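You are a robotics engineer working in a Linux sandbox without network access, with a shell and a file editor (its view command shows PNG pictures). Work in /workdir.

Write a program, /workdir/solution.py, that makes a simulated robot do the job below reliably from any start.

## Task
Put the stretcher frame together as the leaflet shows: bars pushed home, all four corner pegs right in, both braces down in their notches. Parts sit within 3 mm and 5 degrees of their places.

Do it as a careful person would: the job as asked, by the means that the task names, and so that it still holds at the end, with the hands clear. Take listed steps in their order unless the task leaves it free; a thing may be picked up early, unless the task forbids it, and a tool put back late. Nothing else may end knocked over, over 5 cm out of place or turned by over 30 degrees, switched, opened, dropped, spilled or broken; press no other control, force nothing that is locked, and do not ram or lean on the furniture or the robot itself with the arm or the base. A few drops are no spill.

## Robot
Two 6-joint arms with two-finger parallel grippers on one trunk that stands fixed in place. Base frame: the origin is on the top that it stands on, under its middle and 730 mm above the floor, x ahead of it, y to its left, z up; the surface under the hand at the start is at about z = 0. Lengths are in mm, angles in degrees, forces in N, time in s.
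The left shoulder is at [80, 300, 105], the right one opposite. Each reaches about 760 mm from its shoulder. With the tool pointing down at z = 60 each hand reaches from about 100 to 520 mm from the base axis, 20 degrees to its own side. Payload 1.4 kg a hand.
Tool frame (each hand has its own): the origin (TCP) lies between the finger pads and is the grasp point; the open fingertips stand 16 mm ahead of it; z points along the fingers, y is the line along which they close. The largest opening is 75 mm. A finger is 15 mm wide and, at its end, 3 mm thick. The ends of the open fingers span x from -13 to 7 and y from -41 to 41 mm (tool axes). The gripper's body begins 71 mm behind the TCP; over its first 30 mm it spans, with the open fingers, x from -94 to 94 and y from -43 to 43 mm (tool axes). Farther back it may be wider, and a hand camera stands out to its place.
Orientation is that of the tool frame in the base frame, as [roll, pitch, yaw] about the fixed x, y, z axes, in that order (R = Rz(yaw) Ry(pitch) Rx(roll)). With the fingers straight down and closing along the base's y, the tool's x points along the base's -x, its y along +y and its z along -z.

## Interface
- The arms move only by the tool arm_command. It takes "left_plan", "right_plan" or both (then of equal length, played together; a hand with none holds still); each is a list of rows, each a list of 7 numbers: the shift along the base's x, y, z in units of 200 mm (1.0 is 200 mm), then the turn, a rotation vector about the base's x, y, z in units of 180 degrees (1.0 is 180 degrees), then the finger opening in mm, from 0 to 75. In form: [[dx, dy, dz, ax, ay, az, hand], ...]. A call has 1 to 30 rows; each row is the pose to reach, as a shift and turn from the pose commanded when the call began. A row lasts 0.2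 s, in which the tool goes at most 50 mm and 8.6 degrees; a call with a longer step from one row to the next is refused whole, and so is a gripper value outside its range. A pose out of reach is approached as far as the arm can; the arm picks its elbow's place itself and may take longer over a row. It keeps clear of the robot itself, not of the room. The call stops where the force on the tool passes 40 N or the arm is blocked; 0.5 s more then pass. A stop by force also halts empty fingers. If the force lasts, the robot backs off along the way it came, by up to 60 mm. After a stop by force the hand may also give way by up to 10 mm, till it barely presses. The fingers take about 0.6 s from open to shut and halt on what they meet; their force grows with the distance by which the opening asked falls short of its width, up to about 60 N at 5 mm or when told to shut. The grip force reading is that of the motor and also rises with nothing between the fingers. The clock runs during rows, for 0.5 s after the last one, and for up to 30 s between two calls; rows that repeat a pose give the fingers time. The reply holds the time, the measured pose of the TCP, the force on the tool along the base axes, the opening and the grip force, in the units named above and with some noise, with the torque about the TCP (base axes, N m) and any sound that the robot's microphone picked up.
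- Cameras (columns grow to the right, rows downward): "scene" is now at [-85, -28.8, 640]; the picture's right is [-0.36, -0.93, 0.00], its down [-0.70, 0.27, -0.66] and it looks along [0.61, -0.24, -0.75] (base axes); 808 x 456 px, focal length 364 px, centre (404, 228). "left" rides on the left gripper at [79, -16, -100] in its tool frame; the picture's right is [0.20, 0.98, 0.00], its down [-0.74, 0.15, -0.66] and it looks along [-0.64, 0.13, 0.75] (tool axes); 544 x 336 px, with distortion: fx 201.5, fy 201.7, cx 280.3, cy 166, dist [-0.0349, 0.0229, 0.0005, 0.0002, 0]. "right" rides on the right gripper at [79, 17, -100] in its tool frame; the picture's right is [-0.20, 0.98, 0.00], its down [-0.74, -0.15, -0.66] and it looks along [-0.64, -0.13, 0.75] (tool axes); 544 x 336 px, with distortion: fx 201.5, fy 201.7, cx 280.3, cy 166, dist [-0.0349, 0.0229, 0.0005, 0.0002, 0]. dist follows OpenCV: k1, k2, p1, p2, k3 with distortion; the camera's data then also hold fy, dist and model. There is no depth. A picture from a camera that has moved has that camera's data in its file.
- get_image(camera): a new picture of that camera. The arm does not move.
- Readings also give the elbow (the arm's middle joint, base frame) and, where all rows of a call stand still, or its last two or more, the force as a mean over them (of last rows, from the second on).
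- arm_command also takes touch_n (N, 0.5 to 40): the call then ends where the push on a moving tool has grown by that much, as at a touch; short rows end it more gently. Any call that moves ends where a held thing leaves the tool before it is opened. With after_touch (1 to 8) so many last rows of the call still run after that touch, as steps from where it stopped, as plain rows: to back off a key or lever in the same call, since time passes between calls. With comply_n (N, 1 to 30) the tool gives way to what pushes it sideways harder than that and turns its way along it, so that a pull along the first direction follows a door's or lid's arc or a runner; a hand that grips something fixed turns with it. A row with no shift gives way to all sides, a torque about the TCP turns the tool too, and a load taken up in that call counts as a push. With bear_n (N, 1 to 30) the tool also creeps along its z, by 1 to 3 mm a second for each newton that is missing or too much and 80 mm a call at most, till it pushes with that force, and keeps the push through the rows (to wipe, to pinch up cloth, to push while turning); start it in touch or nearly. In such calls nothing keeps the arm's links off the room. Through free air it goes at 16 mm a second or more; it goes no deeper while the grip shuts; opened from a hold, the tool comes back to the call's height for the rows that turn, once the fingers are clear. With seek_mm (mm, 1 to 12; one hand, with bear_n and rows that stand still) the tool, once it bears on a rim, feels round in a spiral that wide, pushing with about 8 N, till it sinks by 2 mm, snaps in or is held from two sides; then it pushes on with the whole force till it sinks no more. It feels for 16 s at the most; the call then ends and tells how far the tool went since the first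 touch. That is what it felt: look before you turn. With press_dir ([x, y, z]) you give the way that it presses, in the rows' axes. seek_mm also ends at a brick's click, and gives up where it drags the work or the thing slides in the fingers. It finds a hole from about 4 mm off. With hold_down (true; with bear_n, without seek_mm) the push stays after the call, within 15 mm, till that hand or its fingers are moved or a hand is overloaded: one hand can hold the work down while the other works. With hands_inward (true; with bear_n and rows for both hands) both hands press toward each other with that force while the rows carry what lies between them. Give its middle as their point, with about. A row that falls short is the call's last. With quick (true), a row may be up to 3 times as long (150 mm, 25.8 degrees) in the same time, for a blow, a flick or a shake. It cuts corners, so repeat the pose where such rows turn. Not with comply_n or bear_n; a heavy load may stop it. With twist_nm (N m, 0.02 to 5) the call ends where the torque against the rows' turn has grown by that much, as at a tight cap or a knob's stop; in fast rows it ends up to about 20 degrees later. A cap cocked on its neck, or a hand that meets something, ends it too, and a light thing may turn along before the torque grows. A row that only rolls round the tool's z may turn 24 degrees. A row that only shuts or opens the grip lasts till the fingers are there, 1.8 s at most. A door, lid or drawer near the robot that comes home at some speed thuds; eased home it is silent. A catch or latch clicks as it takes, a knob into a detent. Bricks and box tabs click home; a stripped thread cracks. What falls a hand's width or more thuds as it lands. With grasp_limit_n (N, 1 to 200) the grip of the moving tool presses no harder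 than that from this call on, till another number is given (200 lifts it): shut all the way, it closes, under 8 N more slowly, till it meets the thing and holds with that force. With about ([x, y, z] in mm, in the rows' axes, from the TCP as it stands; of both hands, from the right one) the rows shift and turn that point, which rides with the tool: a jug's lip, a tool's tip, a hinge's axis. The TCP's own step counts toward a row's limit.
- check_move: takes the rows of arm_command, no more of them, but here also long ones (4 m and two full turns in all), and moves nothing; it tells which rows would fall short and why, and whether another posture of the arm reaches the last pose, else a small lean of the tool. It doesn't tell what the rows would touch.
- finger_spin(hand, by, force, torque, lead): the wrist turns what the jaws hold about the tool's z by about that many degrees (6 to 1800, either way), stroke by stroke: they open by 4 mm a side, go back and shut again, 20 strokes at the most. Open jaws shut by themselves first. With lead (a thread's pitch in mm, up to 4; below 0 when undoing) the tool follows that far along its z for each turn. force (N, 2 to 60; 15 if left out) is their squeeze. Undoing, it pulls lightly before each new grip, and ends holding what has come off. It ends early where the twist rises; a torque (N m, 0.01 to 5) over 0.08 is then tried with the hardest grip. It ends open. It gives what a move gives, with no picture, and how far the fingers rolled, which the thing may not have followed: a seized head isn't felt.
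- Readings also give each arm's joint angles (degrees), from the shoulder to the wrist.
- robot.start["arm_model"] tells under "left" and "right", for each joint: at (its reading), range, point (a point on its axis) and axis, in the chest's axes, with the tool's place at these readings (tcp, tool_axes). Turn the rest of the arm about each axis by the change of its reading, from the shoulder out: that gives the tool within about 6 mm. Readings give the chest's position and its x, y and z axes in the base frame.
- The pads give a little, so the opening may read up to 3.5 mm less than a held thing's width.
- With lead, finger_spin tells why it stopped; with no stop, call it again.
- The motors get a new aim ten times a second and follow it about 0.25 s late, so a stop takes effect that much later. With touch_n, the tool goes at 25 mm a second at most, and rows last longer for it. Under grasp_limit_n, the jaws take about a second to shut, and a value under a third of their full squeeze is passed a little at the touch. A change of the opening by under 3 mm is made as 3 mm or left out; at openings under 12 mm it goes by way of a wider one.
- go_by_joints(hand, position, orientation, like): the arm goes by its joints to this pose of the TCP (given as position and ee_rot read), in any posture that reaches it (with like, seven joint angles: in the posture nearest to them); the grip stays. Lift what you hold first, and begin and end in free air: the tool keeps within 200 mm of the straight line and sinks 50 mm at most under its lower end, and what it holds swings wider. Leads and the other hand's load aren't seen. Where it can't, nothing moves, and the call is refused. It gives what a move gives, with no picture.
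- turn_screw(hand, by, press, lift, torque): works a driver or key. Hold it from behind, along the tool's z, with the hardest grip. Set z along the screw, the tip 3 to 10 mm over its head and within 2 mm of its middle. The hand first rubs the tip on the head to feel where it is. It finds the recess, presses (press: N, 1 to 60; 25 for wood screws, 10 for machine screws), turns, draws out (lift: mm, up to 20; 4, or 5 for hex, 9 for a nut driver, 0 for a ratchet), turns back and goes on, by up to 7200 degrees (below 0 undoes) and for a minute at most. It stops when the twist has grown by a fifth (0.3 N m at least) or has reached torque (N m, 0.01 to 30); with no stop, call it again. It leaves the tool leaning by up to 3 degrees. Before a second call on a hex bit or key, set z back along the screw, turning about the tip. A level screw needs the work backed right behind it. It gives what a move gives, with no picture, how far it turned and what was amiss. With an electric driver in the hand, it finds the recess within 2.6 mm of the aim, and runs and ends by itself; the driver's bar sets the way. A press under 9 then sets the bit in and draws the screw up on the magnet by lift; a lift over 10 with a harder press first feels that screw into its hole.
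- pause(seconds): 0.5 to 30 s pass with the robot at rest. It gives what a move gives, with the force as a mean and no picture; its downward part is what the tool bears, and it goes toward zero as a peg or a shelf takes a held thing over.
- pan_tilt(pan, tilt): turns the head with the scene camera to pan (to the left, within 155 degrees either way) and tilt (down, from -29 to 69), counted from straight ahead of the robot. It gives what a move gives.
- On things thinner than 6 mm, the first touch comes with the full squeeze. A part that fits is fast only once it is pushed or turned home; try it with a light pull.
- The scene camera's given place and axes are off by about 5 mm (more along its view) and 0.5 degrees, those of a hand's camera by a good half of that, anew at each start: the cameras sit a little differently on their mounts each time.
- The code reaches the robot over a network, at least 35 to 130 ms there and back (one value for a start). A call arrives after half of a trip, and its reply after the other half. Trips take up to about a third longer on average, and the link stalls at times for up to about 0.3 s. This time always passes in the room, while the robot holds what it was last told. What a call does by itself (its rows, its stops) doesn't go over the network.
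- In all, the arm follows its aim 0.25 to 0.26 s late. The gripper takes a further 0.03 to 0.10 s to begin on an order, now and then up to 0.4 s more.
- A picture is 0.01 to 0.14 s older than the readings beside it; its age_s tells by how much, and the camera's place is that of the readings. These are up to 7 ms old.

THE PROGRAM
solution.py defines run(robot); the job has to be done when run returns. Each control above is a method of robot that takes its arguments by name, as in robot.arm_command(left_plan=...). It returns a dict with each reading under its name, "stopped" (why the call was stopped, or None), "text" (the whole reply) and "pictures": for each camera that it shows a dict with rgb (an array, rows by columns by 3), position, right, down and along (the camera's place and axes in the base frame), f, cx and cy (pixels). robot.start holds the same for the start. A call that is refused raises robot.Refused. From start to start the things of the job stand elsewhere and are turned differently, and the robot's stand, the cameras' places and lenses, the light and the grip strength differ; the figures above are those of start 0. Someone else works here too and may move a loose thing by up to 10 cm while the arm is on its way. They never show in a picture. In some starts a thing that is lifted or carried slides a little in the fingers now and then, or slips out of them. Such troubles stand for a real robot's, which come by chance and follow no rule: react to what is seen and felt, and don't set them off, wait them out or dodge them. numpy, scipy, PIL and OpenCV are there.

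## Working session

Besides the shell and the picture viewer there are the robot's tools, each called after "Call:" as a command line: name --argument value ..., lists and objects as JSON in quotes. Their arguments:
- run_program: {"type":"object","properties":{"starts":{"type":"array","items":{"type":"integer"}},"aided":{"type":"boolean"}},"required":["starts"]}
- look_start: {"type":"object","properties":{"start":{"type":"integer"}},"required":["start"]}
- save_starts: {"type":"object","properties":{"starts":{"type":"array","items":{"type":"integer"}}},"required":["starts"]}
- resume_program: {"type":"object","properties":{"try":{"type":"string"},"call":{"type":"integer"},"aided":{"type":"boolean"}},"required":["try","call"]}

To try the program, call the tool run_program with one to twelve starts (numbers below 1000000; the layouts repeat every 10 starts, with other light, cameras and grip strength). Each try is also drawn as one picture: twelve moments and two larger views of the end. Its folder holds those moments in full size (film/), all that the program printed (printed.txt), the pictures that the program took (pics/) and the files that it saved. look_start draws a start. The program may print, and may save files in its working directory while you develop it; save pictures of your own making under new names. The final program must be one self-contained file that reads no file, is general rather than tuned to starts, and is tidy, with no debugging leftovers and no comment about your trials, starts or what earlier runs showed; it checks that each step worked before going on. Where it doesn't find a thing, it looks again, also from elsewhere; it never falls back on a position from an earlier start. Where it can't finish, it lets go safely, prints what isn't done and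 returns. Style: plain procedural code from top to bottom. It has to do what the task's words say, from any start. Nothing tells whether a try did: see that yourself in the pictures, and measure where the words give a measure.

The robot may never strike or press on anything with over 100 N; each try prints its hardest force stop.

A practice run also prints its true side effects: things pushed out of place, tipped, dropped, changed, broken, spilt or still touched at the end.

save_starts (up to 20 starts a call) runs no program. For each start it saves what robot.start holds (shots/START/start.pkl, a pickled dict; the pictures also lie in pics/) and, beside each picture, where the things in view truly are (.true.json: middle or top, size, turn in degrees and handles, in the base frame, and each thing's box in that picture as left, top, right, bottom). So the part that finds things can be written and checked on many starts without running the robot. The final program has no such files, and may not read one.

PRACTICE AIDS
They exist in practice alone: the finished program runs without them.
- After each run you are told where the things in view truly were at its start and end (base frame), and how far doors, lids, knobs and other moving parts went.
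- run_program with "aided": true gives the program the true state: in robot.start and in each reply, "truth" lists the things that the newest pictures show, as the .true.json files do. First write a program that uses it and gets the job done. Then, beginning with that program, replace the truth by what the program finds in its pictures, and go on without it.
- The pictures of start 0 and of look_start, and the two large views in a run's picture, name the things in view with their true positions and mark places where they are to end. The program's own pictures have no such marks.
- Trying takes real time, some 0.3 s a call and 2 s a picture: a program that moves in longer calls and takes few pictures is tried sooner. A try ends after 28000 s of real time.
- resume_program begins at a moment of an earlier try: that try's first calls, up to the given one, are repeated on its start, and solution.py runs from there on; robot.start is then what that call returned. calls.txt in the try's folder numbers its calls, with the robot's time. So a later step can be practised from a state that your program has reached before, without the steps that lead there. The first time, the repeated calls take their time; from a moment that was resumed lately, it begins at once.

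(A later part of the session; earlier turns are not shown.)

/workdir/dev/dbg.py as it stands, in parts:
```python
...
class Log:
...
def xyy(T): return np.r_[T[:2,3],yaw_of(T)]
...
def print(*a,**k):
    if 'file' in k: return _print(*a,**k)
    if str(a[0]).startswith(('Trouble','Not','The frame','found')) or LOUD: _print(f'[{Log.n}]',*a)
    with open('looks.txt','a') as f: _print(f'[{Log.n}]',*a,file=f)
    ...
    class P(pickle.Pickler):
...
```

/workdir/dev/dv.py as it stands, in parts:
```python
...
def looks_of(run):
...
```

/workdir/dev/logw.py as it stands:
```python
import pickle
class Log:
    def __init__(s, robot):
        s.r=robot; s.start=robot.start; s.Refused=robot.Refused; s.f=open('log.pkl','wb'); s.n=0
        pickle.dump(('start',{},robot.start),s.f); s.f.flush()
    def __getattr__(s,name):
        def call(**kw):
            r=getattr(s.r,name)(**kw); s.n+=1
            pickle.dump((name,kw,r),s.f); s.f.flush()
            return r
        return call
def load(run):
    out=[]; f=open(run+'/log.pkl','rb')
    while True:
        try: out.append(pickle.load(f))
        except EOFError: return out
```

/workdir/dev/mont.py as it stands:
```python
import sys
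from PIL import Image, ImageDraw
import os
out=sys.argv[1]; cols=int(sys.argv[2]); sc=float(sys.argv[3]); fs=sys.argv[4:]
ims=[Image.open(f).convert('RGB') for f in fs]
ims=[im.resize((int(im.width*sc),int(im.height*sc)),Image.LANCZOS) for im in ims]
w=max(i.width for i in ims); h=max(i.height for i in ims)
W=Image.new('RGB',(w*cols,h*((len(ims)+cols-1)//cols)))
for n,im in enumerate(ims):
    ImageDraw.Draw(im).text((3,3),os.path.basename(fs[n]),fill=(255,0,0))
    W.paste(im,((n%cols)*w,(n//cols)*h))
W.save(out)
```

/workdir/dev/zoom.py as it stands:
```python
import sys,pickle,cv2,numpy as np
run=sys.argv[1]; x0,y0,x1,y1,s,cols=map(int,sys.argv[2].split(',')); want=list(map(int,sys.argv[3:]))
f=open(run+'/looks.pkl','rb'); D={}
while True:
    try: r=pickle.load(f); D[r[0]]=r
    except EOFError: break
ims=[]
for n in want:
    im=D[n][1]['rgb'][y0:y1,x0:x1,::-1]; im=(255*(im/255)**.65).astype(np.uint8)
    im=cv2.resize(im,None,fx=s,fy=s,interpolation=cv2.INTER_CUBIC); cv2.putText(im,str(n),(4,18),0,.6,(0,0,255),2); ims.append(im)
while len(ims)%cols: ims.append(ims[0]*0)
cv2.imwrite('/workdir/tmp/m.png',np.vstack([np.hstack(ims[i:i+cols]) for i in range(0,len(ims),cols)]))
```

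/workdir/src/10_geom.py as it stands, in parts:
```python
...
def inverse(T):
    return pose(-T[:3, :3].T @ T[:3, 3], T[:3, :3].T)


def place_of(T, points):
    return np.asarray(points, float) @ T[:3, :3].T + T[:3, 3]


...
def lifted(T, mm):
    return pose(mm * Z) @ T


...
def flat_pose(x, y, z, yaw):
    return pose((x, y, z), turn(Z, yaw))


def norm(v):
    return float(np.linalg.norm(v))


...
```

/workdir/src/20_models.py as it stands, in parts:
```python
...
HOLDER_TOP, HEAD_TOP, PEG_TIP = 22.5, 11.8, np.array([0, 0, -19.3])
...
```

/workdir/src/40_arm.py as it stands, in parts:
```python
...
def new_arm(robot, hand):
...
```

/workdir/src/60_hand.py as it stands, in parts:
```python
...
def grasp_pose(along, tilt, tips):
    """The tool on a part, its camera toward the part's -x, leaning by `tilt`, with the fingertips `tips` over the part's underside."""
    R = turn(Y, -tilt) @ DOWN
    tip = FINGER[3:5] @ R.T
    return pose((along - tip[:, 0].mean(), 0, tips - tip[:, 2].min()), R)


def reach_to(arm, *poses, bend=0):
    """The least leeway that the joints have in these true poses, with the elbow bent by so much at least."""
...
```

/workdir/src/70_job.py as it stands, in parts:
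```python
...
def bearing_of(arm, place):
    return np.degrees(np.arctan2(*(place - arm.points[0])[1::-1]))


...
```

```bash
cd /workdir; grep -v ' look ' runs/019_start35/looks.txt | cut -c1-200 | head -70; cat runs/019_start32/printed.txt | head -40
```

```text
[14] STEP the first long bar isn't laid out
[65] STEP a short bar isn't home
[121] frame A [ 274.  -286.9  -89.6] S0 [0.03, 2.2, -0.12]
[121] STEP a short bar isn't home
[191] frame A [ 274.3 -286.3  -89.7] S0 [-0.35, 1.85, 0.06] S1 [-0.2, -1.65, 0.25]
[191] STEP the second long bar isn't home
[253] frame A [ 274.3 -285.8  -89.7] S0 [-0.34, 1.69, 0.03] S1 [-0.2, -1.47, 0.42] B [0.71, 1.34, 0.3]
[253] STEP a corner peg isn't in
[257] frame A [ 274.3 -286.   -89.7] S0 [-0.23, 2.18, -0.01] S1 [-0.19, -1.37, 0.41] B [0.52, 1.29, 0.33]
[257] gaps [2.2 2.7 2.1 0.1] [-0.1  0.7 -0.1  2.3] 0.5
[282] frame A [ 274.2 -286.7  -89.7] S0 [-0.31, -0.25, -0.01] S1 [-0.1, -1.29, 0.38] B [0.23, 1.47, 0.25]
[282] gaps [-0.2 -0.   2.   0.4] [-0.2  1.1 -0.1  2.2] 0.2
[320] frame A [ 274.1 -286.1  -89.7] S0 [-0.18, -0.44, -0.05] S1 [-0.18, -0.17, -0.25] B [0.6, 1.55, 0.29]
[320] gaps [-0.3  0.1 -0.2  0.1] [-0.1  1.  -0.2  2.3] 0.6
[340] frame A [ 274.  -286.   -89.7] S0 [-0.36, -0.35, -0.07] S1 [-0.27, -0.43, -0.22] B [0.76, -0.65, 0.0]
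[340] gaps [-0.3  0.3  0.1  0.1] [-0.2 -0.4 -0.2 -0.4] 0.8
[340] peg tilt 15 48
[376] hover [-0.3  0.2  2.2]
[379] peg 14.0(2) 6.3(-3) -1.1(-2)
[383] STEP a corner peg isn't in
[387] frame A [ 272.9 -287.2  -89.3] S0 [-0.06, 0.41, 0.14] S1 [-0.31, -0.05, -0.19] B [0.11, 0.38, -0.31]
[387] gaps [ 0.1  0.8 -0.2  0.3] [ 0.1  1.  -0.2 -0.1] 0.1
[387] peg tilt 23 48
[416] hover [ 0.2 -0.7  3.1]
[419] peg 12.4(3) 2.9(-3) -0.6(1)
[423] STEP a corner peg isn't in
[427] frame A [ 272.3 -287.9  -89.6] S0 [-0.1, 1.54, 0.41] S1 [0.05, 0.86, 0.4] B [-1.91, 1.21, -0.07]
[427] gaps [ 0.8  0.3 -0.1  0.4] [0.1 1.2 0.2 0.8] -1.9
[457] frame A [ 271.8 -288.2  -89.7] S0 [-0.2, 1.68, 0.5] S1 [-0.15, 0.75, 0.37] B [-1.9, -0.26, 0.06]
[457] gaps [ 0.8  0.7 -0.1  0.4] [-0.1 -0.3 -0.1 -0.1] -1.9
[457] peg tilt 31 48
[500] hover [-0.7  0.   2.9]
[503] peg 15.5(4) 7.5(-1) -0.3(-3)
[507] STEP a corner peg isn't in
[512] frame A [ 271.  -288.3  -89.5] S0 [-0.25, 1.05, 0.06] S1 [0.09, 0.18, 0.08] B [-0.86, 0.1, -0.1]
[512] gaps [ 0.9  0.2 -0.   0.6] [-0.2  0.5  0.2 -0.3] -0.9
[512] Trouble: a peg is out of reach
[521] STEP a corner peg isn't in
[525] frame A [ 270.8 -288.4  -89.4] S0 [-0.12, 1.12, 0.01] S1 [0.03, 0.25, 0.13] B [-0.59, 0.02, -0.11]
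[525] gaps [1.1 0.5 0.  0.1] [-0.   0.3  0.  -0.3] -0.6
[525] Trouble: a peg is out of reach
[534] STEP a corner peg isn't in
[538] frame A [ 270.6 -288.5  -89.4] S0 [-0.14, 1.22, 0.01] S1 [0.21, 0.31, 0.19] B [-0.73, 0.07, -0.03]
[538] gaps [1.2 0.5 0.1 0.1] [-0.1  0.1  0.2 -0.3] -0.7
[538] Trouble: a peg is out of reach
[547] STEP a corner peg isn't in
[551] frame A [ 270.5 -288.5  -89.4] S0 [-0.02, 1.13, -0.03] S1 [0.09, 0.13, 0.18] B [-0.53, -0.01, -0.03]
[551] gaps [1.2 0.5 0.2 0.1] [ 0.  -0.1  0.1 -0.2] -0.5
[551] Trouble: a peg is out of reach
[560] STEP a corner peg isn't in
[564] frame A [ 270.4 -288.5  -89.4] S0 [-0.03, 1.07, 0.01] S1 [0.22, 0.18, 0.22] B [-0.56, 0.06, 0.01]
[564] gaps [1.  0.5 0.2 0. ] [ 0.  -0.1  0.2 -0.2] -0.6
[564] Trouble: a peg is out of reach
[573] STEP a corner peg isn't in
[577] frame A [ 270.4 -288.6  -89.4] S0 [-0.06, 1.16, -0.07] S1 [0.08, 0.17, 0.18] B [-0.55, -0.03, -0.03]
[577] gaps [1.3 0.5 0.2 0.1] [-0.  -0.1  0.  -0.3] -0.6
[602] frame A [ 268.8 -288.9  -89.5] S0 [0.21, 0.86, 0.32] S1 [0.23, 0.21, 0.2] B [-0.85, 0.15, -0.05]
[602] gaps [0.3 0.5 0.2 0.3] [ 0.2 -0.1  0.2 -0.2] -0.9
[602] Trouble: a peg is out of reach
[611] STEP a corner peg isn't in
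[615] frame A [ 269.5 -289.1  -89.4] S0 [0.03, 0.57, 0.25] S1 [0.28, 0.17, 0.23] B [-0.67, -0.1, -0.03]
[615] gaps [0.1 0.3 0.2 0.1] [ 0.  -0.2  0.2 -0.5] -0.7
[615] Trouble: a peg is out of reach
[624] STEP a corner peg isn't in
[628] frame A [ 270.  -289.1  -89.4] S0 [0.0, 0.52, 0.23] S1 [0.23, 0.2, 0.25] B [-0.63, -0.13, -0.01]
[628] gaps [ 0.1  0.3  0.3 -0. ] [-0.  -0.2  0.1 -0.5] -0.6
[628] Trouble: a peg is out of reach
[637] STEP a corner peg isn't in
[641] frame A [ 270.  -289.1  -89.4] S0 [0.07, 0.55, 0.22] S1 [0.34, 0.22, 0.26] B [-0.68, 0.03, -0.0]
[641] gaps [0.1 0.2 0.3 0. ] [ 0.1 -0.2  0.3 -0.4] -0.7
[389] Trouble: the peg isn't where it was
[457] Trouble: the hand doesn't get to where it should
[525] Trouble: the short bar isn't where it was
[530] found A [ 228.8 -328.9  -80.6] -> [ 251.5 -236.2  -80.8]
[530] found B [ 454.2 -323.3  -89.2] -> [ 478.7 -233.2  -89. ]
[530] found S1 [ 354.3 -457.7    1.2] -> [ 377.1 -366.9    0.7]
[593] Trouble: the hand's camera shows too little of what should be there
[598] found B [ 476.2 -233.4  -89.1] -> [ 466.3 -409.8  -80.3]
[598] found A [ 250.9 -236.9  -81. ] -> [ 310.5 -279.9    1.2]
[620] found S0 [ 372.3 -102.     0.5] -> [ 222.1 -458.2  -79.1]
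[630] Trouble: the long bar is nowhere to be seen
[655] Trouble: the long bar is nowhere to be seen
[660] found A [ 310.5 -279.9    1.2] -> [ 309.4 -279.8    0.8]
[692] Trouble: the long bar is nowhere to be seen
[717] Trouble: the long bar is nowhere to be seen
[722] found A [ 309.4 -279.8    0.8] -> [ 309.7 -279.5    1. ]
[732] Trouble: the short bar isn't where it was
[747] found S0 [ 222.  -456.3  -79.7] -> [ 222.1 -458.4  -78.9]
[779] Trouble: the long bar is nowhere to be seen
[784] found A [ 308.1 -280.3 -178.7] -> [ 309.  -279.5 -179. ]
[816] Trouble: the long bar is nowhere to be seen
[821] found A [ 307.5 -280.5 -178.6] -> [ 309.3 -279.8 -178.8]
[831] Trouble: the short bar isn't where it was
[846] found S0 [ 221.8 -456.5  -79.5] -> [ 221.9 -458.7  -78.8]
[868] found A [ 306.9 -280.5 -178.6] -> [ 310.3 -279.2 -179.2]
[870] Trouble: the short bar isn't where it was
[871] Not done: the first long bar isn't laid out; a short bar isn't home; a short bar isn't home; the second long bar isn't home; a corner peg isn't in; a corner peg isn't in; a corner peg isn't in; a corner peg isn't in; the short brace isn't down; the long brace isn't down.
```

```bash
cd /workdir; R=runs/019_start32; python3 dev/mont.py tmp/m.png 2 0.85 $R/ov/0350.jpg $R/ov/0352.jpg $R/ov/0369.jpg $R/ov/0389.jpg $R/ov/0402.jpg $R/ov/0424.jpg $R/ov/0498.jpg $R/ov/0500.jpg
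```

```text
(no output)
```

View /workdir/tmp/m.png

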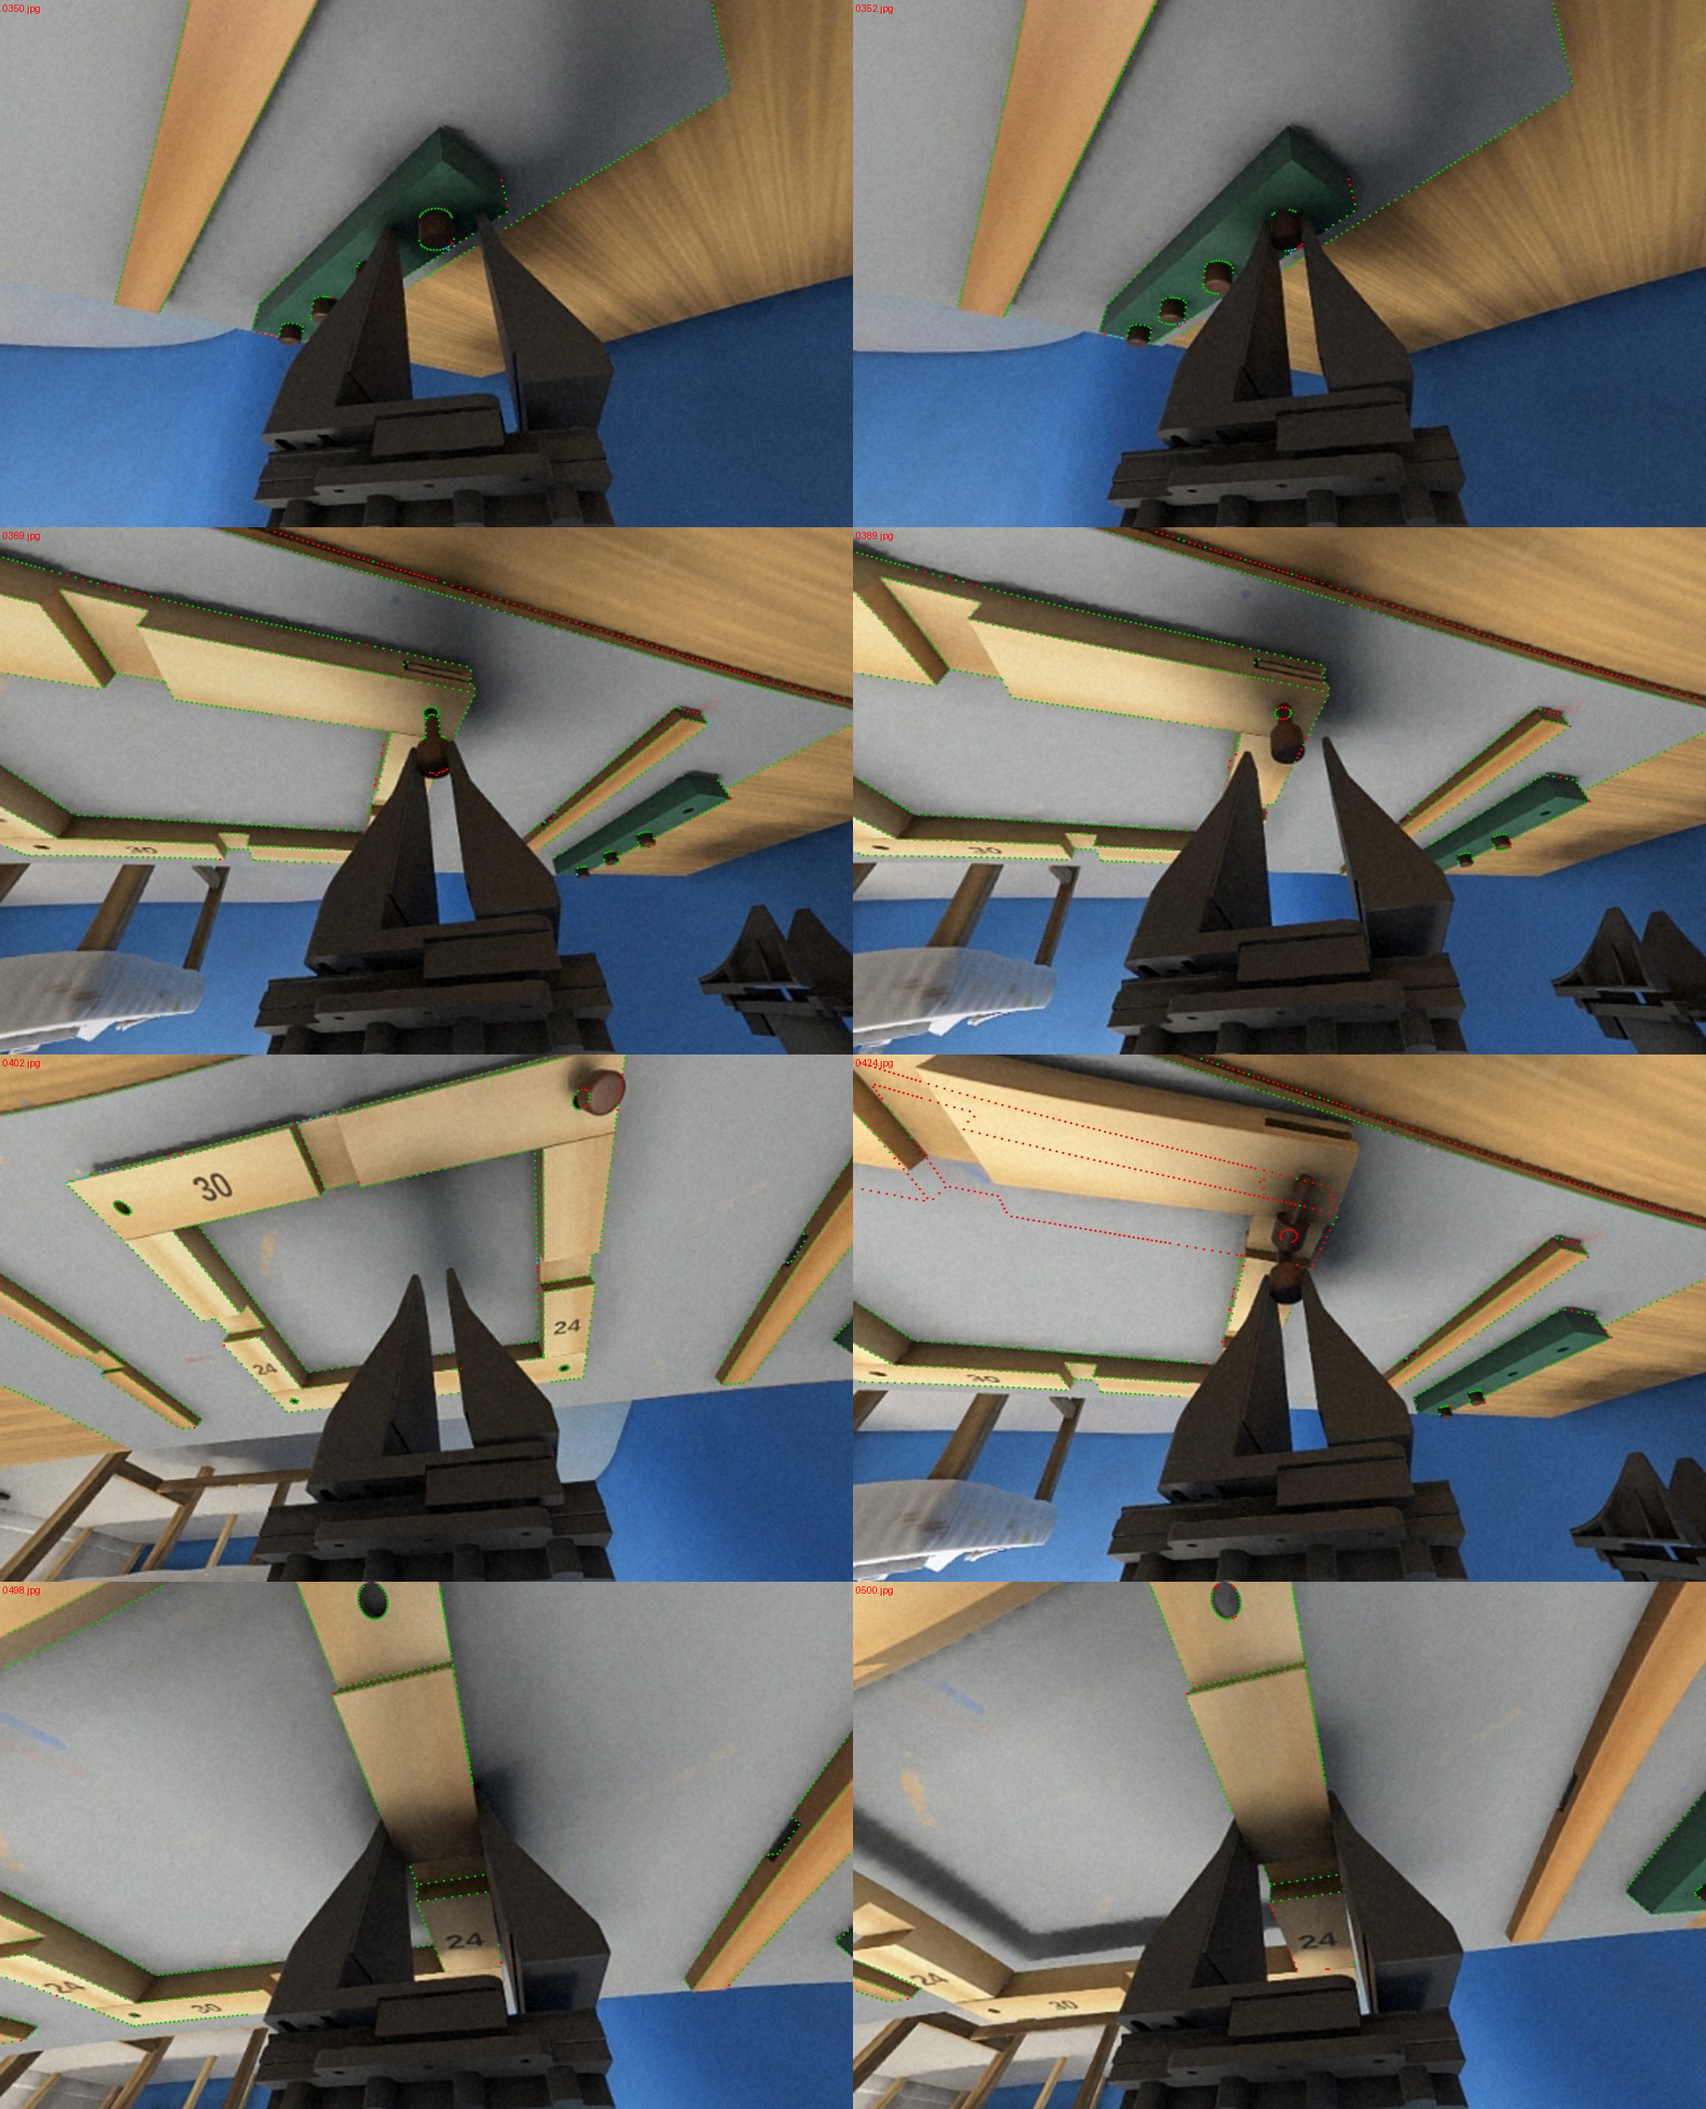

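```bash
cd /workdir; cat > dev/t22.py <<'E'
exec(open('/workdir/dev/dv.py').read())
run=sys.argv[1]; D=looks_of(run); name=sys.argv[2]
for n in map(int,sys.argv[3:]):
    r=D[n]; P={d['name']:d for d in r[3]}; tool=r[2]@inverse(r[4])
    if name not in P: print(n,'no'); continue
    p=P[name]; ih=inverse(tool)@p['pose']
    A=P['A']['pose']
    print(n,'held',p['held'],'in hand',ih[:3,3],'axis(tool)',ih[:3,2],'world tilt',np.degrees(p['pose'][:2,2]),'tip in A',place_of(inverse(A)@p['pose'],PEG_TIP),'open',r[5],'S0',xyy(inverse(A)@P['S0']['pose']) if 0 else (inverse(A)@P['S0']['pose'])[:2,3],'%.0f/%.1f'%(p['seen'],p['share']))
E
python3 dev/t22.py runs/019_start32 p3 344 350 352 354 356 358 365 369 376 381 389
python3 - <<'E'
import sys; sys.path.insert(0,'/workdir/dev')
from logw import load
L=load('/workdir/runs/019_start32/log.pkl')
for i in range(365,390):
    n,kw,r=L[i]
    print(i,n,r['right_position'],r['right_ee_rot'],r['right_ft_force'],r['right_opening'],r.get('stopped'), r['time'])
E
python3 dev/zoom.py runs/019_start32 230,60,330,180,5,4 354 356 358 369 376 381 389 420
```

```text
344 held False in hand [ 3.04  0.83 18.6 ] axis(tool) [-0.26 -0.01 -0.97] world tilt [-0.25  0.08] tip in A [-390.09   62.4     3.03] open 37.0 S0 [-132.55  102.04] 26/1.0
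350 held False in hand [ 3.04  0.45 18.4 ] axis(tool) [-0.26 -0.   -0.97] world tilt [-0.27  0.08] tip in A [-390.16   62.57    3.06] open 36.8 S0 [-132.55  102.04] 26/1.0
352 held True in hand [ 0.76 -1.32 20.97] axis(tool) [-0.18  0.01 -0.98] world tilt [-2.57 -4.06] tip in A [-395.14   64.73    1.46] open 13.2 S0 [-132.55  102.04] 7/0.9
354 held True in hand [ 1.24 -0.73 20.74] axis(tool) [-0.19  0.   -0.98] world tilt [-1.5  -4.03] tip in A [-394.62   62.48   50.42] open 13.2 S0 [-132.55  102.04] 22/0.7
356 held True in hand [-2.77 -1.41 29.74] axis(tool) [-0.27  0.01 -0.96] world tilt [2.98 2.49] tip in A [-133.13    3.06   42.69] open 13.2 S0 [-133.    101.68] 29/0.7
358 held True in hand [-2.77 -1.41 29.74] axis(tool) [-0.27  0.01 -0.96] world tilt [ 0.07 -0.5 ] tip in A [-133.84   -1.24   27.63] open 13.2 S0 [-132.76  101.55] 0/0.0
365 held True in hand [-2.72 -1.44 29.71] axis(tool) [-0.27  0.01 -0.96] world tilt [-0.27  0.1 ] tip in A [-130.54    0.16   23.81] open 13.2 S0 [-132.73  101.35] 25/0.6
369 held True in hand [-3.05 -1.67 29.6 ] axis(tool) [-0.27  0.02 -0.96] world tilt [-0.43 -0.38] tip in A [-132.13   -0.33   23.75] open 13.2 S0 [-132.88  101.38] 22/0.7
376 held True in hand [-3.16 -1.77 29.55] axis(tool) [-0.27  0.02 -0.96] world tilt [-0.01 -0.08] tip in A [-131.76   -1.21   25.71] open 13.2 S0 [-132.8   101.41] 24/0.6
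381 held True in hand [-3.21 -1.88 29.54] axis(tool) [-0.27  0.01 -0.96] world tilt [0.67 0.41] tip in A [-132.06    0.49   23.38] open 13.2 S0 [-132.85  101.43] 23/0.7
389 held False in hand [ 3.71 -1.84 37.04] axis(tool) [-0.29  0.01 -0.96] world tilt [0.1  0.14] tip in A [-131.99   -0.04    9.57] open 31.2 S0 [-132.73  101.63] 25/0.3Traceback (most recent call last):
  File "<stdin>", line 3, in <module>
  File "/workdir/dev/logw.py", line 13, in load
    out=[]; f=open(run+'/log.pkl','rb')
              ~~~~^^^^^^^^^^^^^^^^^^^^^
NotADirectoryError: [Errno 20] Not a directory: '/workdir/runs/019_start32/log.pkl/log.pkl'
Traceback (most recent call last):
  File "/workdir/dev/zoom.py", line 9, in <module>
    im=D[n][1]['rgb'][y0:y1,x0:x1,::-1]; im=(255*(im/255)**.65).astype(np.uint8)
       ~~~~~~~~~~~~~~^^^^^^^^^^^^^^^^^^
IndexError: too many indices for array: array is 1-dimensional, but 3 were indexed
```

View /workdir/tmp/m.png

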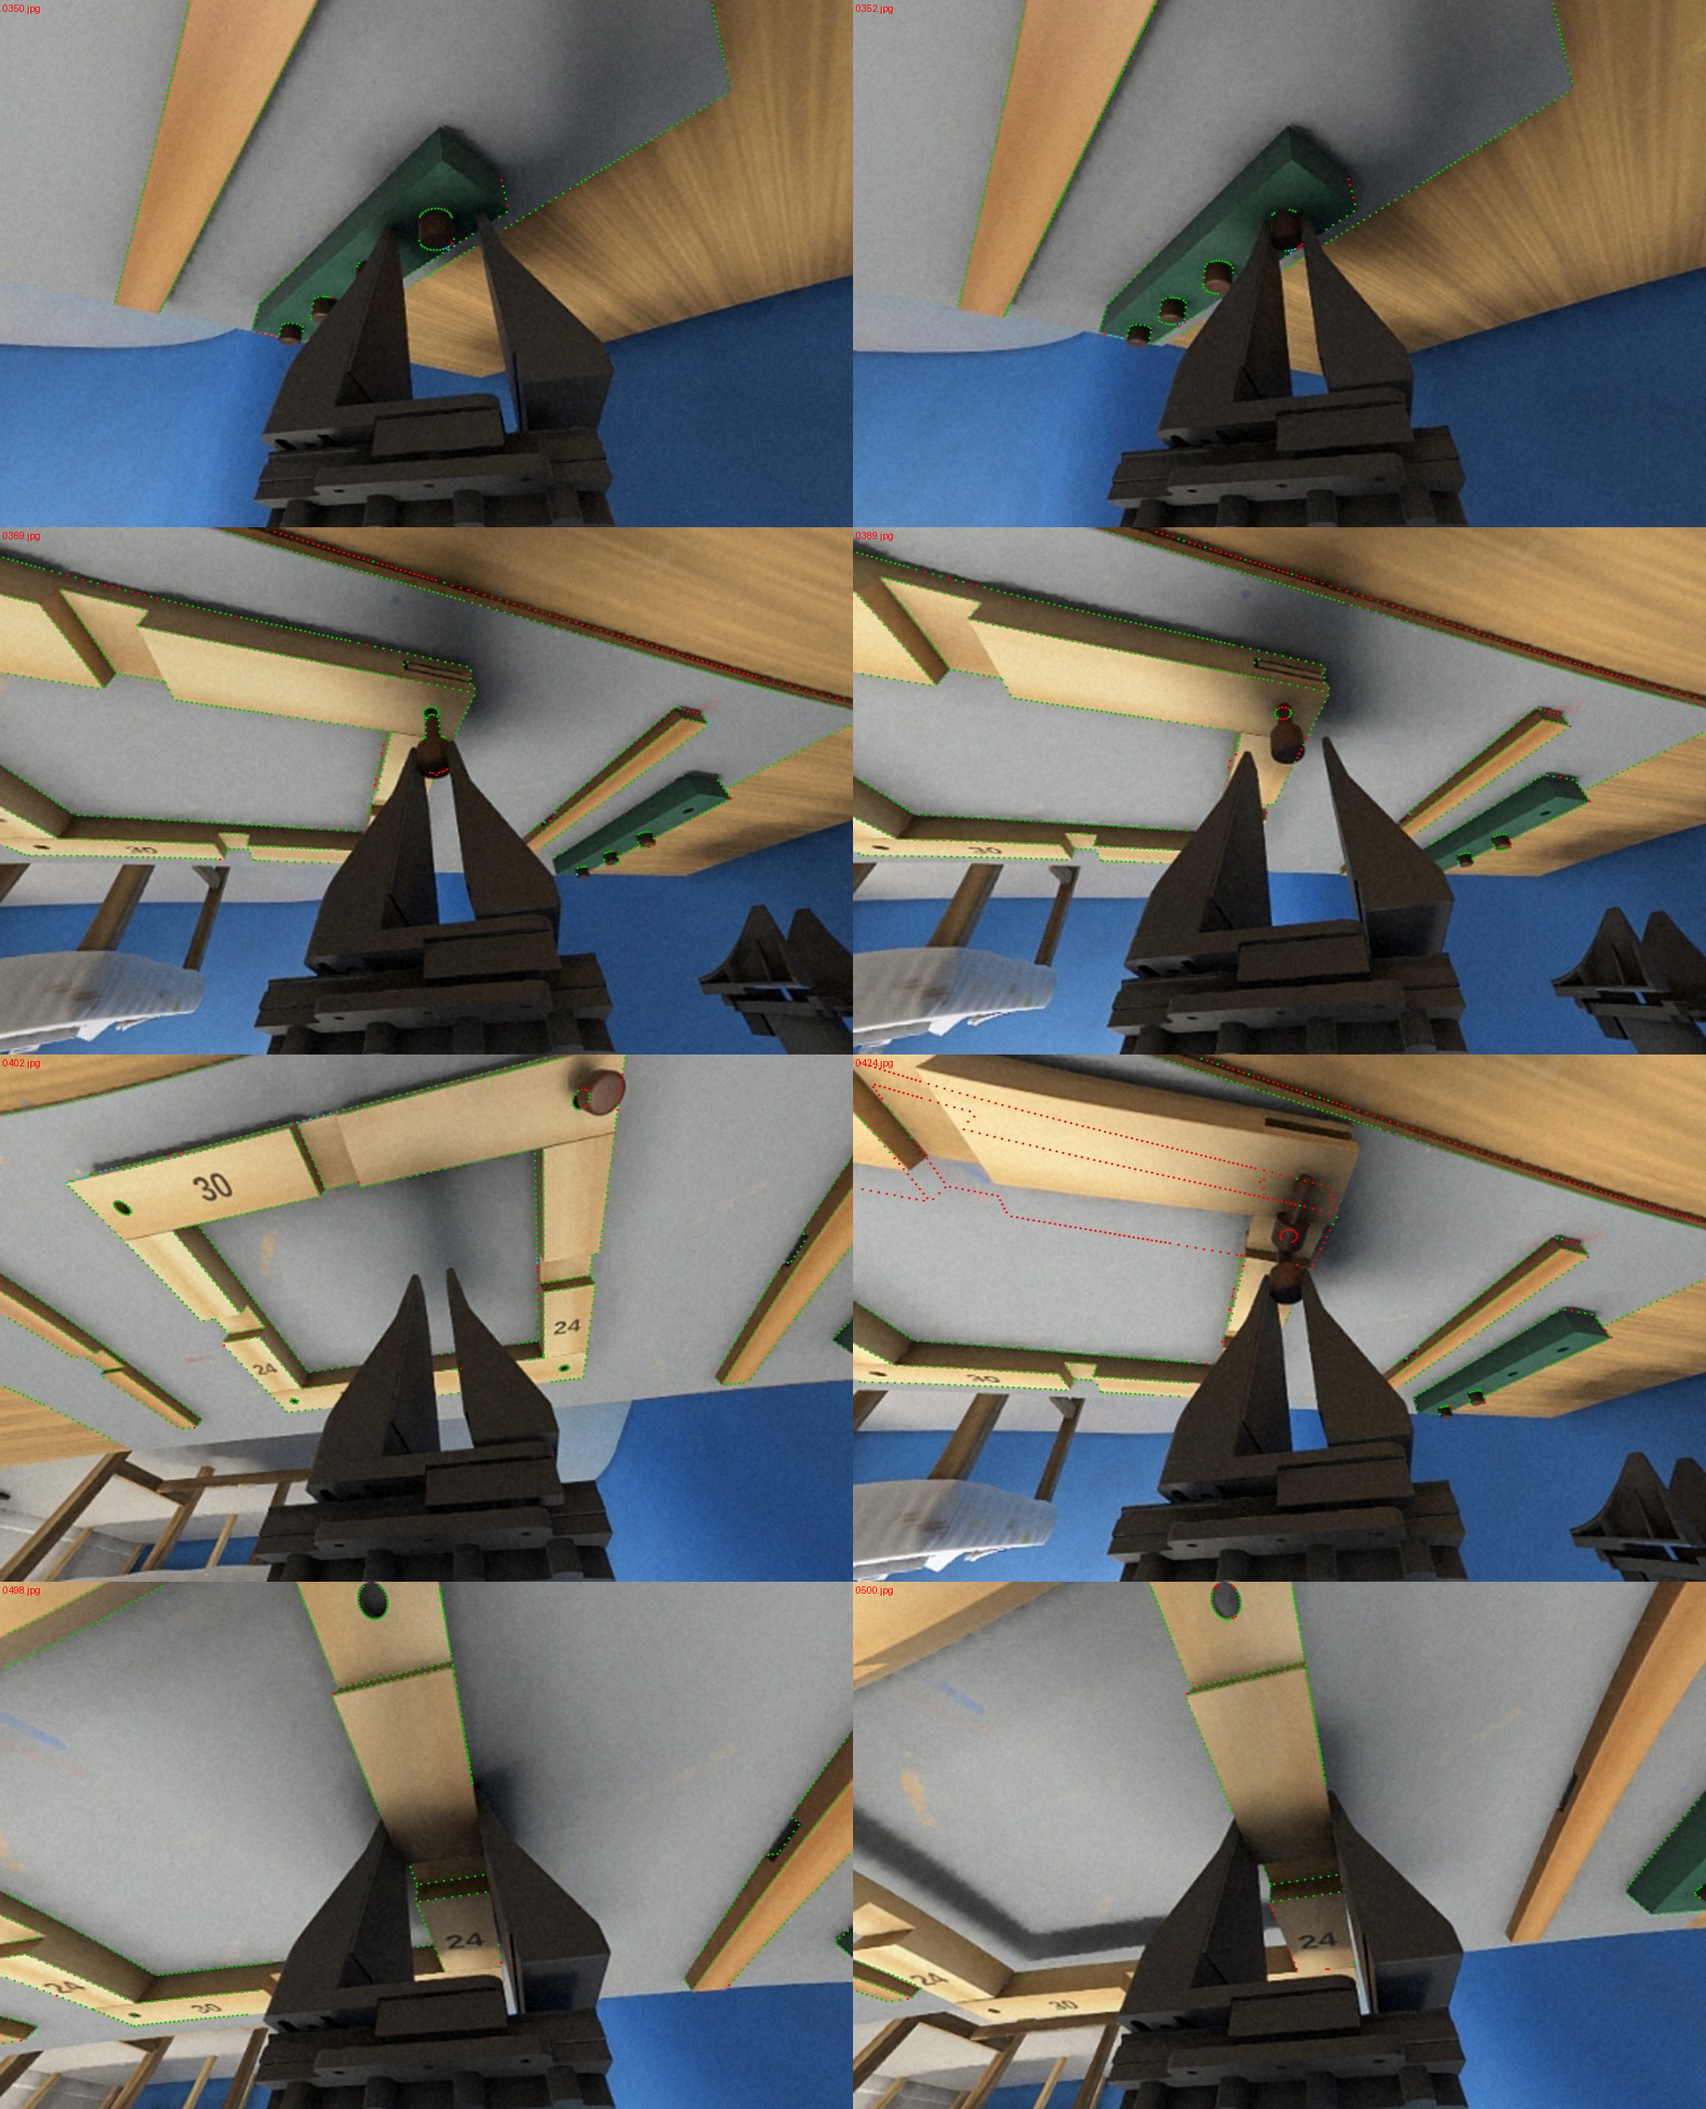

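```bash
cd /workdir; cat > dev/zoom.py <<'E'
import sys,pickle,cv2,numpy as np
run=sys.argv[1]; x0,y0,x1,y1,s,cols=map(int,sys.argv[2].split(',')); want=list(map(int,sys.argv[3:]))
f=open(run+'/looks.pkl','rb'); D={}
while True:
    try: r=pickle.load(f); D[r[0]]=r
    except EOFError: break
ims=[]
for n in want:
    im=cv2.imdecode(D[n][1]['rgb'],1)[y0:y1,x0:x1,::-1]; im=(255*(im/255)**.65).astype(np.uint8)
    im=cv2.resize(im,None,fx=s,fy=s,interpolation=cv2.INTER_CUBIC); cv2.putText(im,str(n),(4,18),0,.6,(0,0,255),2); ims.append(im)
while len(ims)%cols: ims.append(ims[0]*0)
cv2.imwrite('/workdir/tmp/m.png',np.vstack([np.hstack(ims[i:i+cols]) for i in range(0,len(ims),cols)]))
E
python3 dev/zoom.py runs/019_start32 235,85,315,185,5,4 354 356 358 369 376 381 389 420
```

```text
(no output)
```

View /workdir/tmp/m.png

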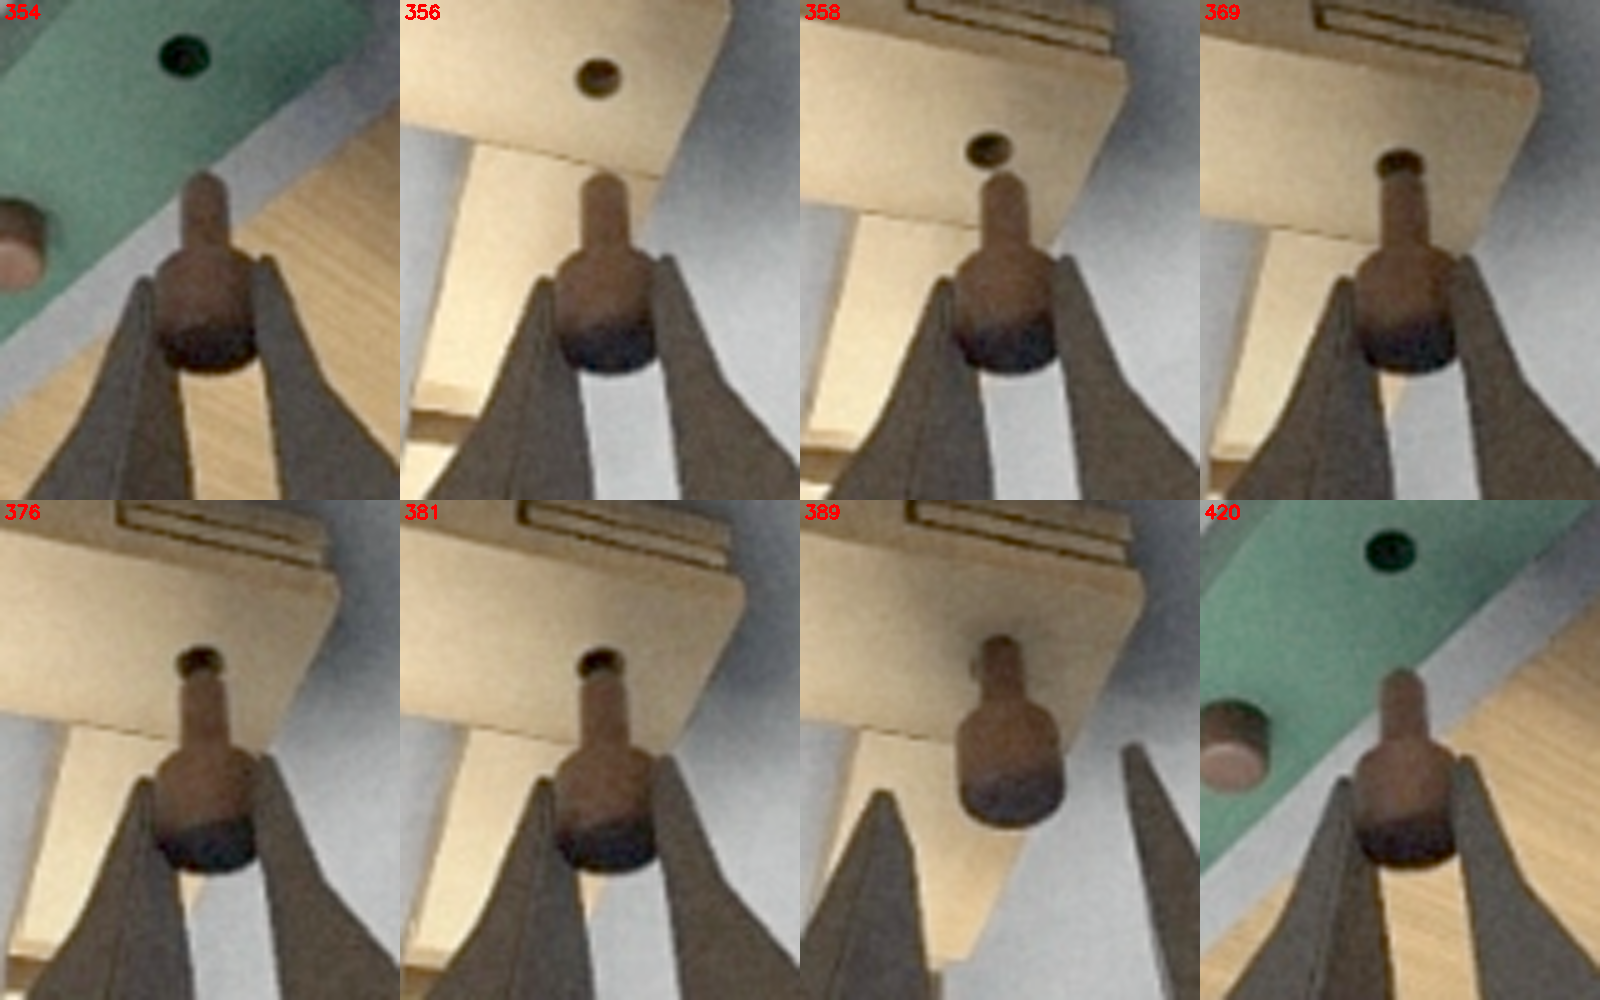

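```bash
cd /workdir; ls shots | tr '\n' ' '; ls shots/5; cat > dev/t23.py <<'E'
exec(open('/workdir/dev/dv.py').read())
class R: pass
for s in range(20):
    r=R(); r.start=pickle.load(open(f'/workdir/shots/{s}/start.pkl','rb'))
    T=json.load(open(glob.glob(f'/workdir/shots/{s}/**/*scene*.true.json',recursive=True)[0]))
    T=T['things'] if isinstance(T,dict) else T
    arm=new_arm(r,'right'); out=[]
    for t in T:
        if t['name']=='corner peg':
            p=np.array([*t['centre'][:2],34.5]); d=norm(p[:2]-arm.points[0,:2]); res=[]
            for lift in (23,36):
                ok=[tilt for tilt in range(15,56) if reach_to(arm,*[lifted(flat_pose(*p,bearing_of(arm,p))@grasp_pose(2,tilt,2),l) for l in (0,lift)])>1.5]
                res.append(ok[0] if ok else None)
            out.append((round(d),*res))
    h=[t for t in T if t['name']=='peg holder']
    print(s,sorted(out),h[0]['centre'] if h else None)
E
python3 dev/t23.py
```

```text
0 1 10 11 12 13 14 15 16 17 18 19 2 3 4 5 6 7 8 9 pics
start.pkl
0 [(455, 15, 15), (484, 15, 15), (517, 17, 19), (552, 25, 26)] [385.0, 80.0, 24.0]
1 [(452, 15, 15), (481, 15, 15), (514, 17, 18), (550, 24, 25)] [394.0, 68.0, 24.0]
2 [(451, 15, 15), (481, 15, 15), (514, 17, 18), (550, 24, 25)] [387.0, 74.0, 24.0]
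3 [(455, 15, 15), (484, 15, 15), (517, 17, 19), (552, 25, 26)] [385.0, 80.0, 24.0]
4 [(455, 15, 15), (484, 15, 15), (517, 17, 19), (552, 25, 26)] [385.0, 80.0, 24.0]
5 [(496, 15, 15), (528, 20, 21), (564, 27, 28), (600, 35, 36)] [438.0, 94.0, 24.0]
6 [(459, 15, 15), (488, 15, 15), (520, 18, 19), (555, 25, 27)] [377.0, 91.0, 24.0]
7 [(455, 15, 15), (484, 15, 15), (516, 17, 18), (550, 24, 26)] [383.0, 81.0, 24.0]
8 [(486, 15, 15), (519, 18, 19), (553, 25, 26), (590, 32, 34)] [428.0, 89.0, 24.0]
9 [(455, 15, 15), (484, 15, 15), (517, 17, 19), (552, 25, 26)] [385.0, 80.0, 24.0]
10 [(455, 15, 15), (484, 15, 15), (517, 17, 19), (552, 25, 26)] [385.0, 80.0, 24.0]
11 [(452, 15, 15), (481, 15, 15), (514, 17, 18), (550, 24, 25)] [394.0, 68.0, 24.0]
12 [(451, 15, 15), (481, 15, 15), (514, 17, 18), (550, 24, 25)] [387.0, 74.0, 24.0]
13 [(455, 15, 15), (484, 15, 15), (517, 17, 19), (552, 25, 26)] [385.0, 80.0, 24.0]
14 [(455, 15, 15), (484, 15, 15), (517, 17, 19), (552, 25, 26)] [385.0, 80.0, 24.0]
15 [(496, 15, 15), (528, 20, 21), (564, 27, 28), (600, 35, 36)] [438.0, 94.0, 24.0]
16 [(459, 15, 15), (488, 15, 15), (520, 18, 19), (555, 25, 27)] [377.0, 91.0, 24.0]
17 [(455, 15, 15), (484, 15, 15), (516, 17, 18), (550, 24, 26)] [383.0, 81.0, 24.0]
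18 [(486, 15, 15), (519, 18, 19), (553, 25, 26), (590, 32, 34)] [428.0, 89.0, 24.0]
19 [(455, 15, 15), (484, 15, 15), (517, 17, 19), (552, 25, 26)] [385.0, 80.0, 24.0]
```

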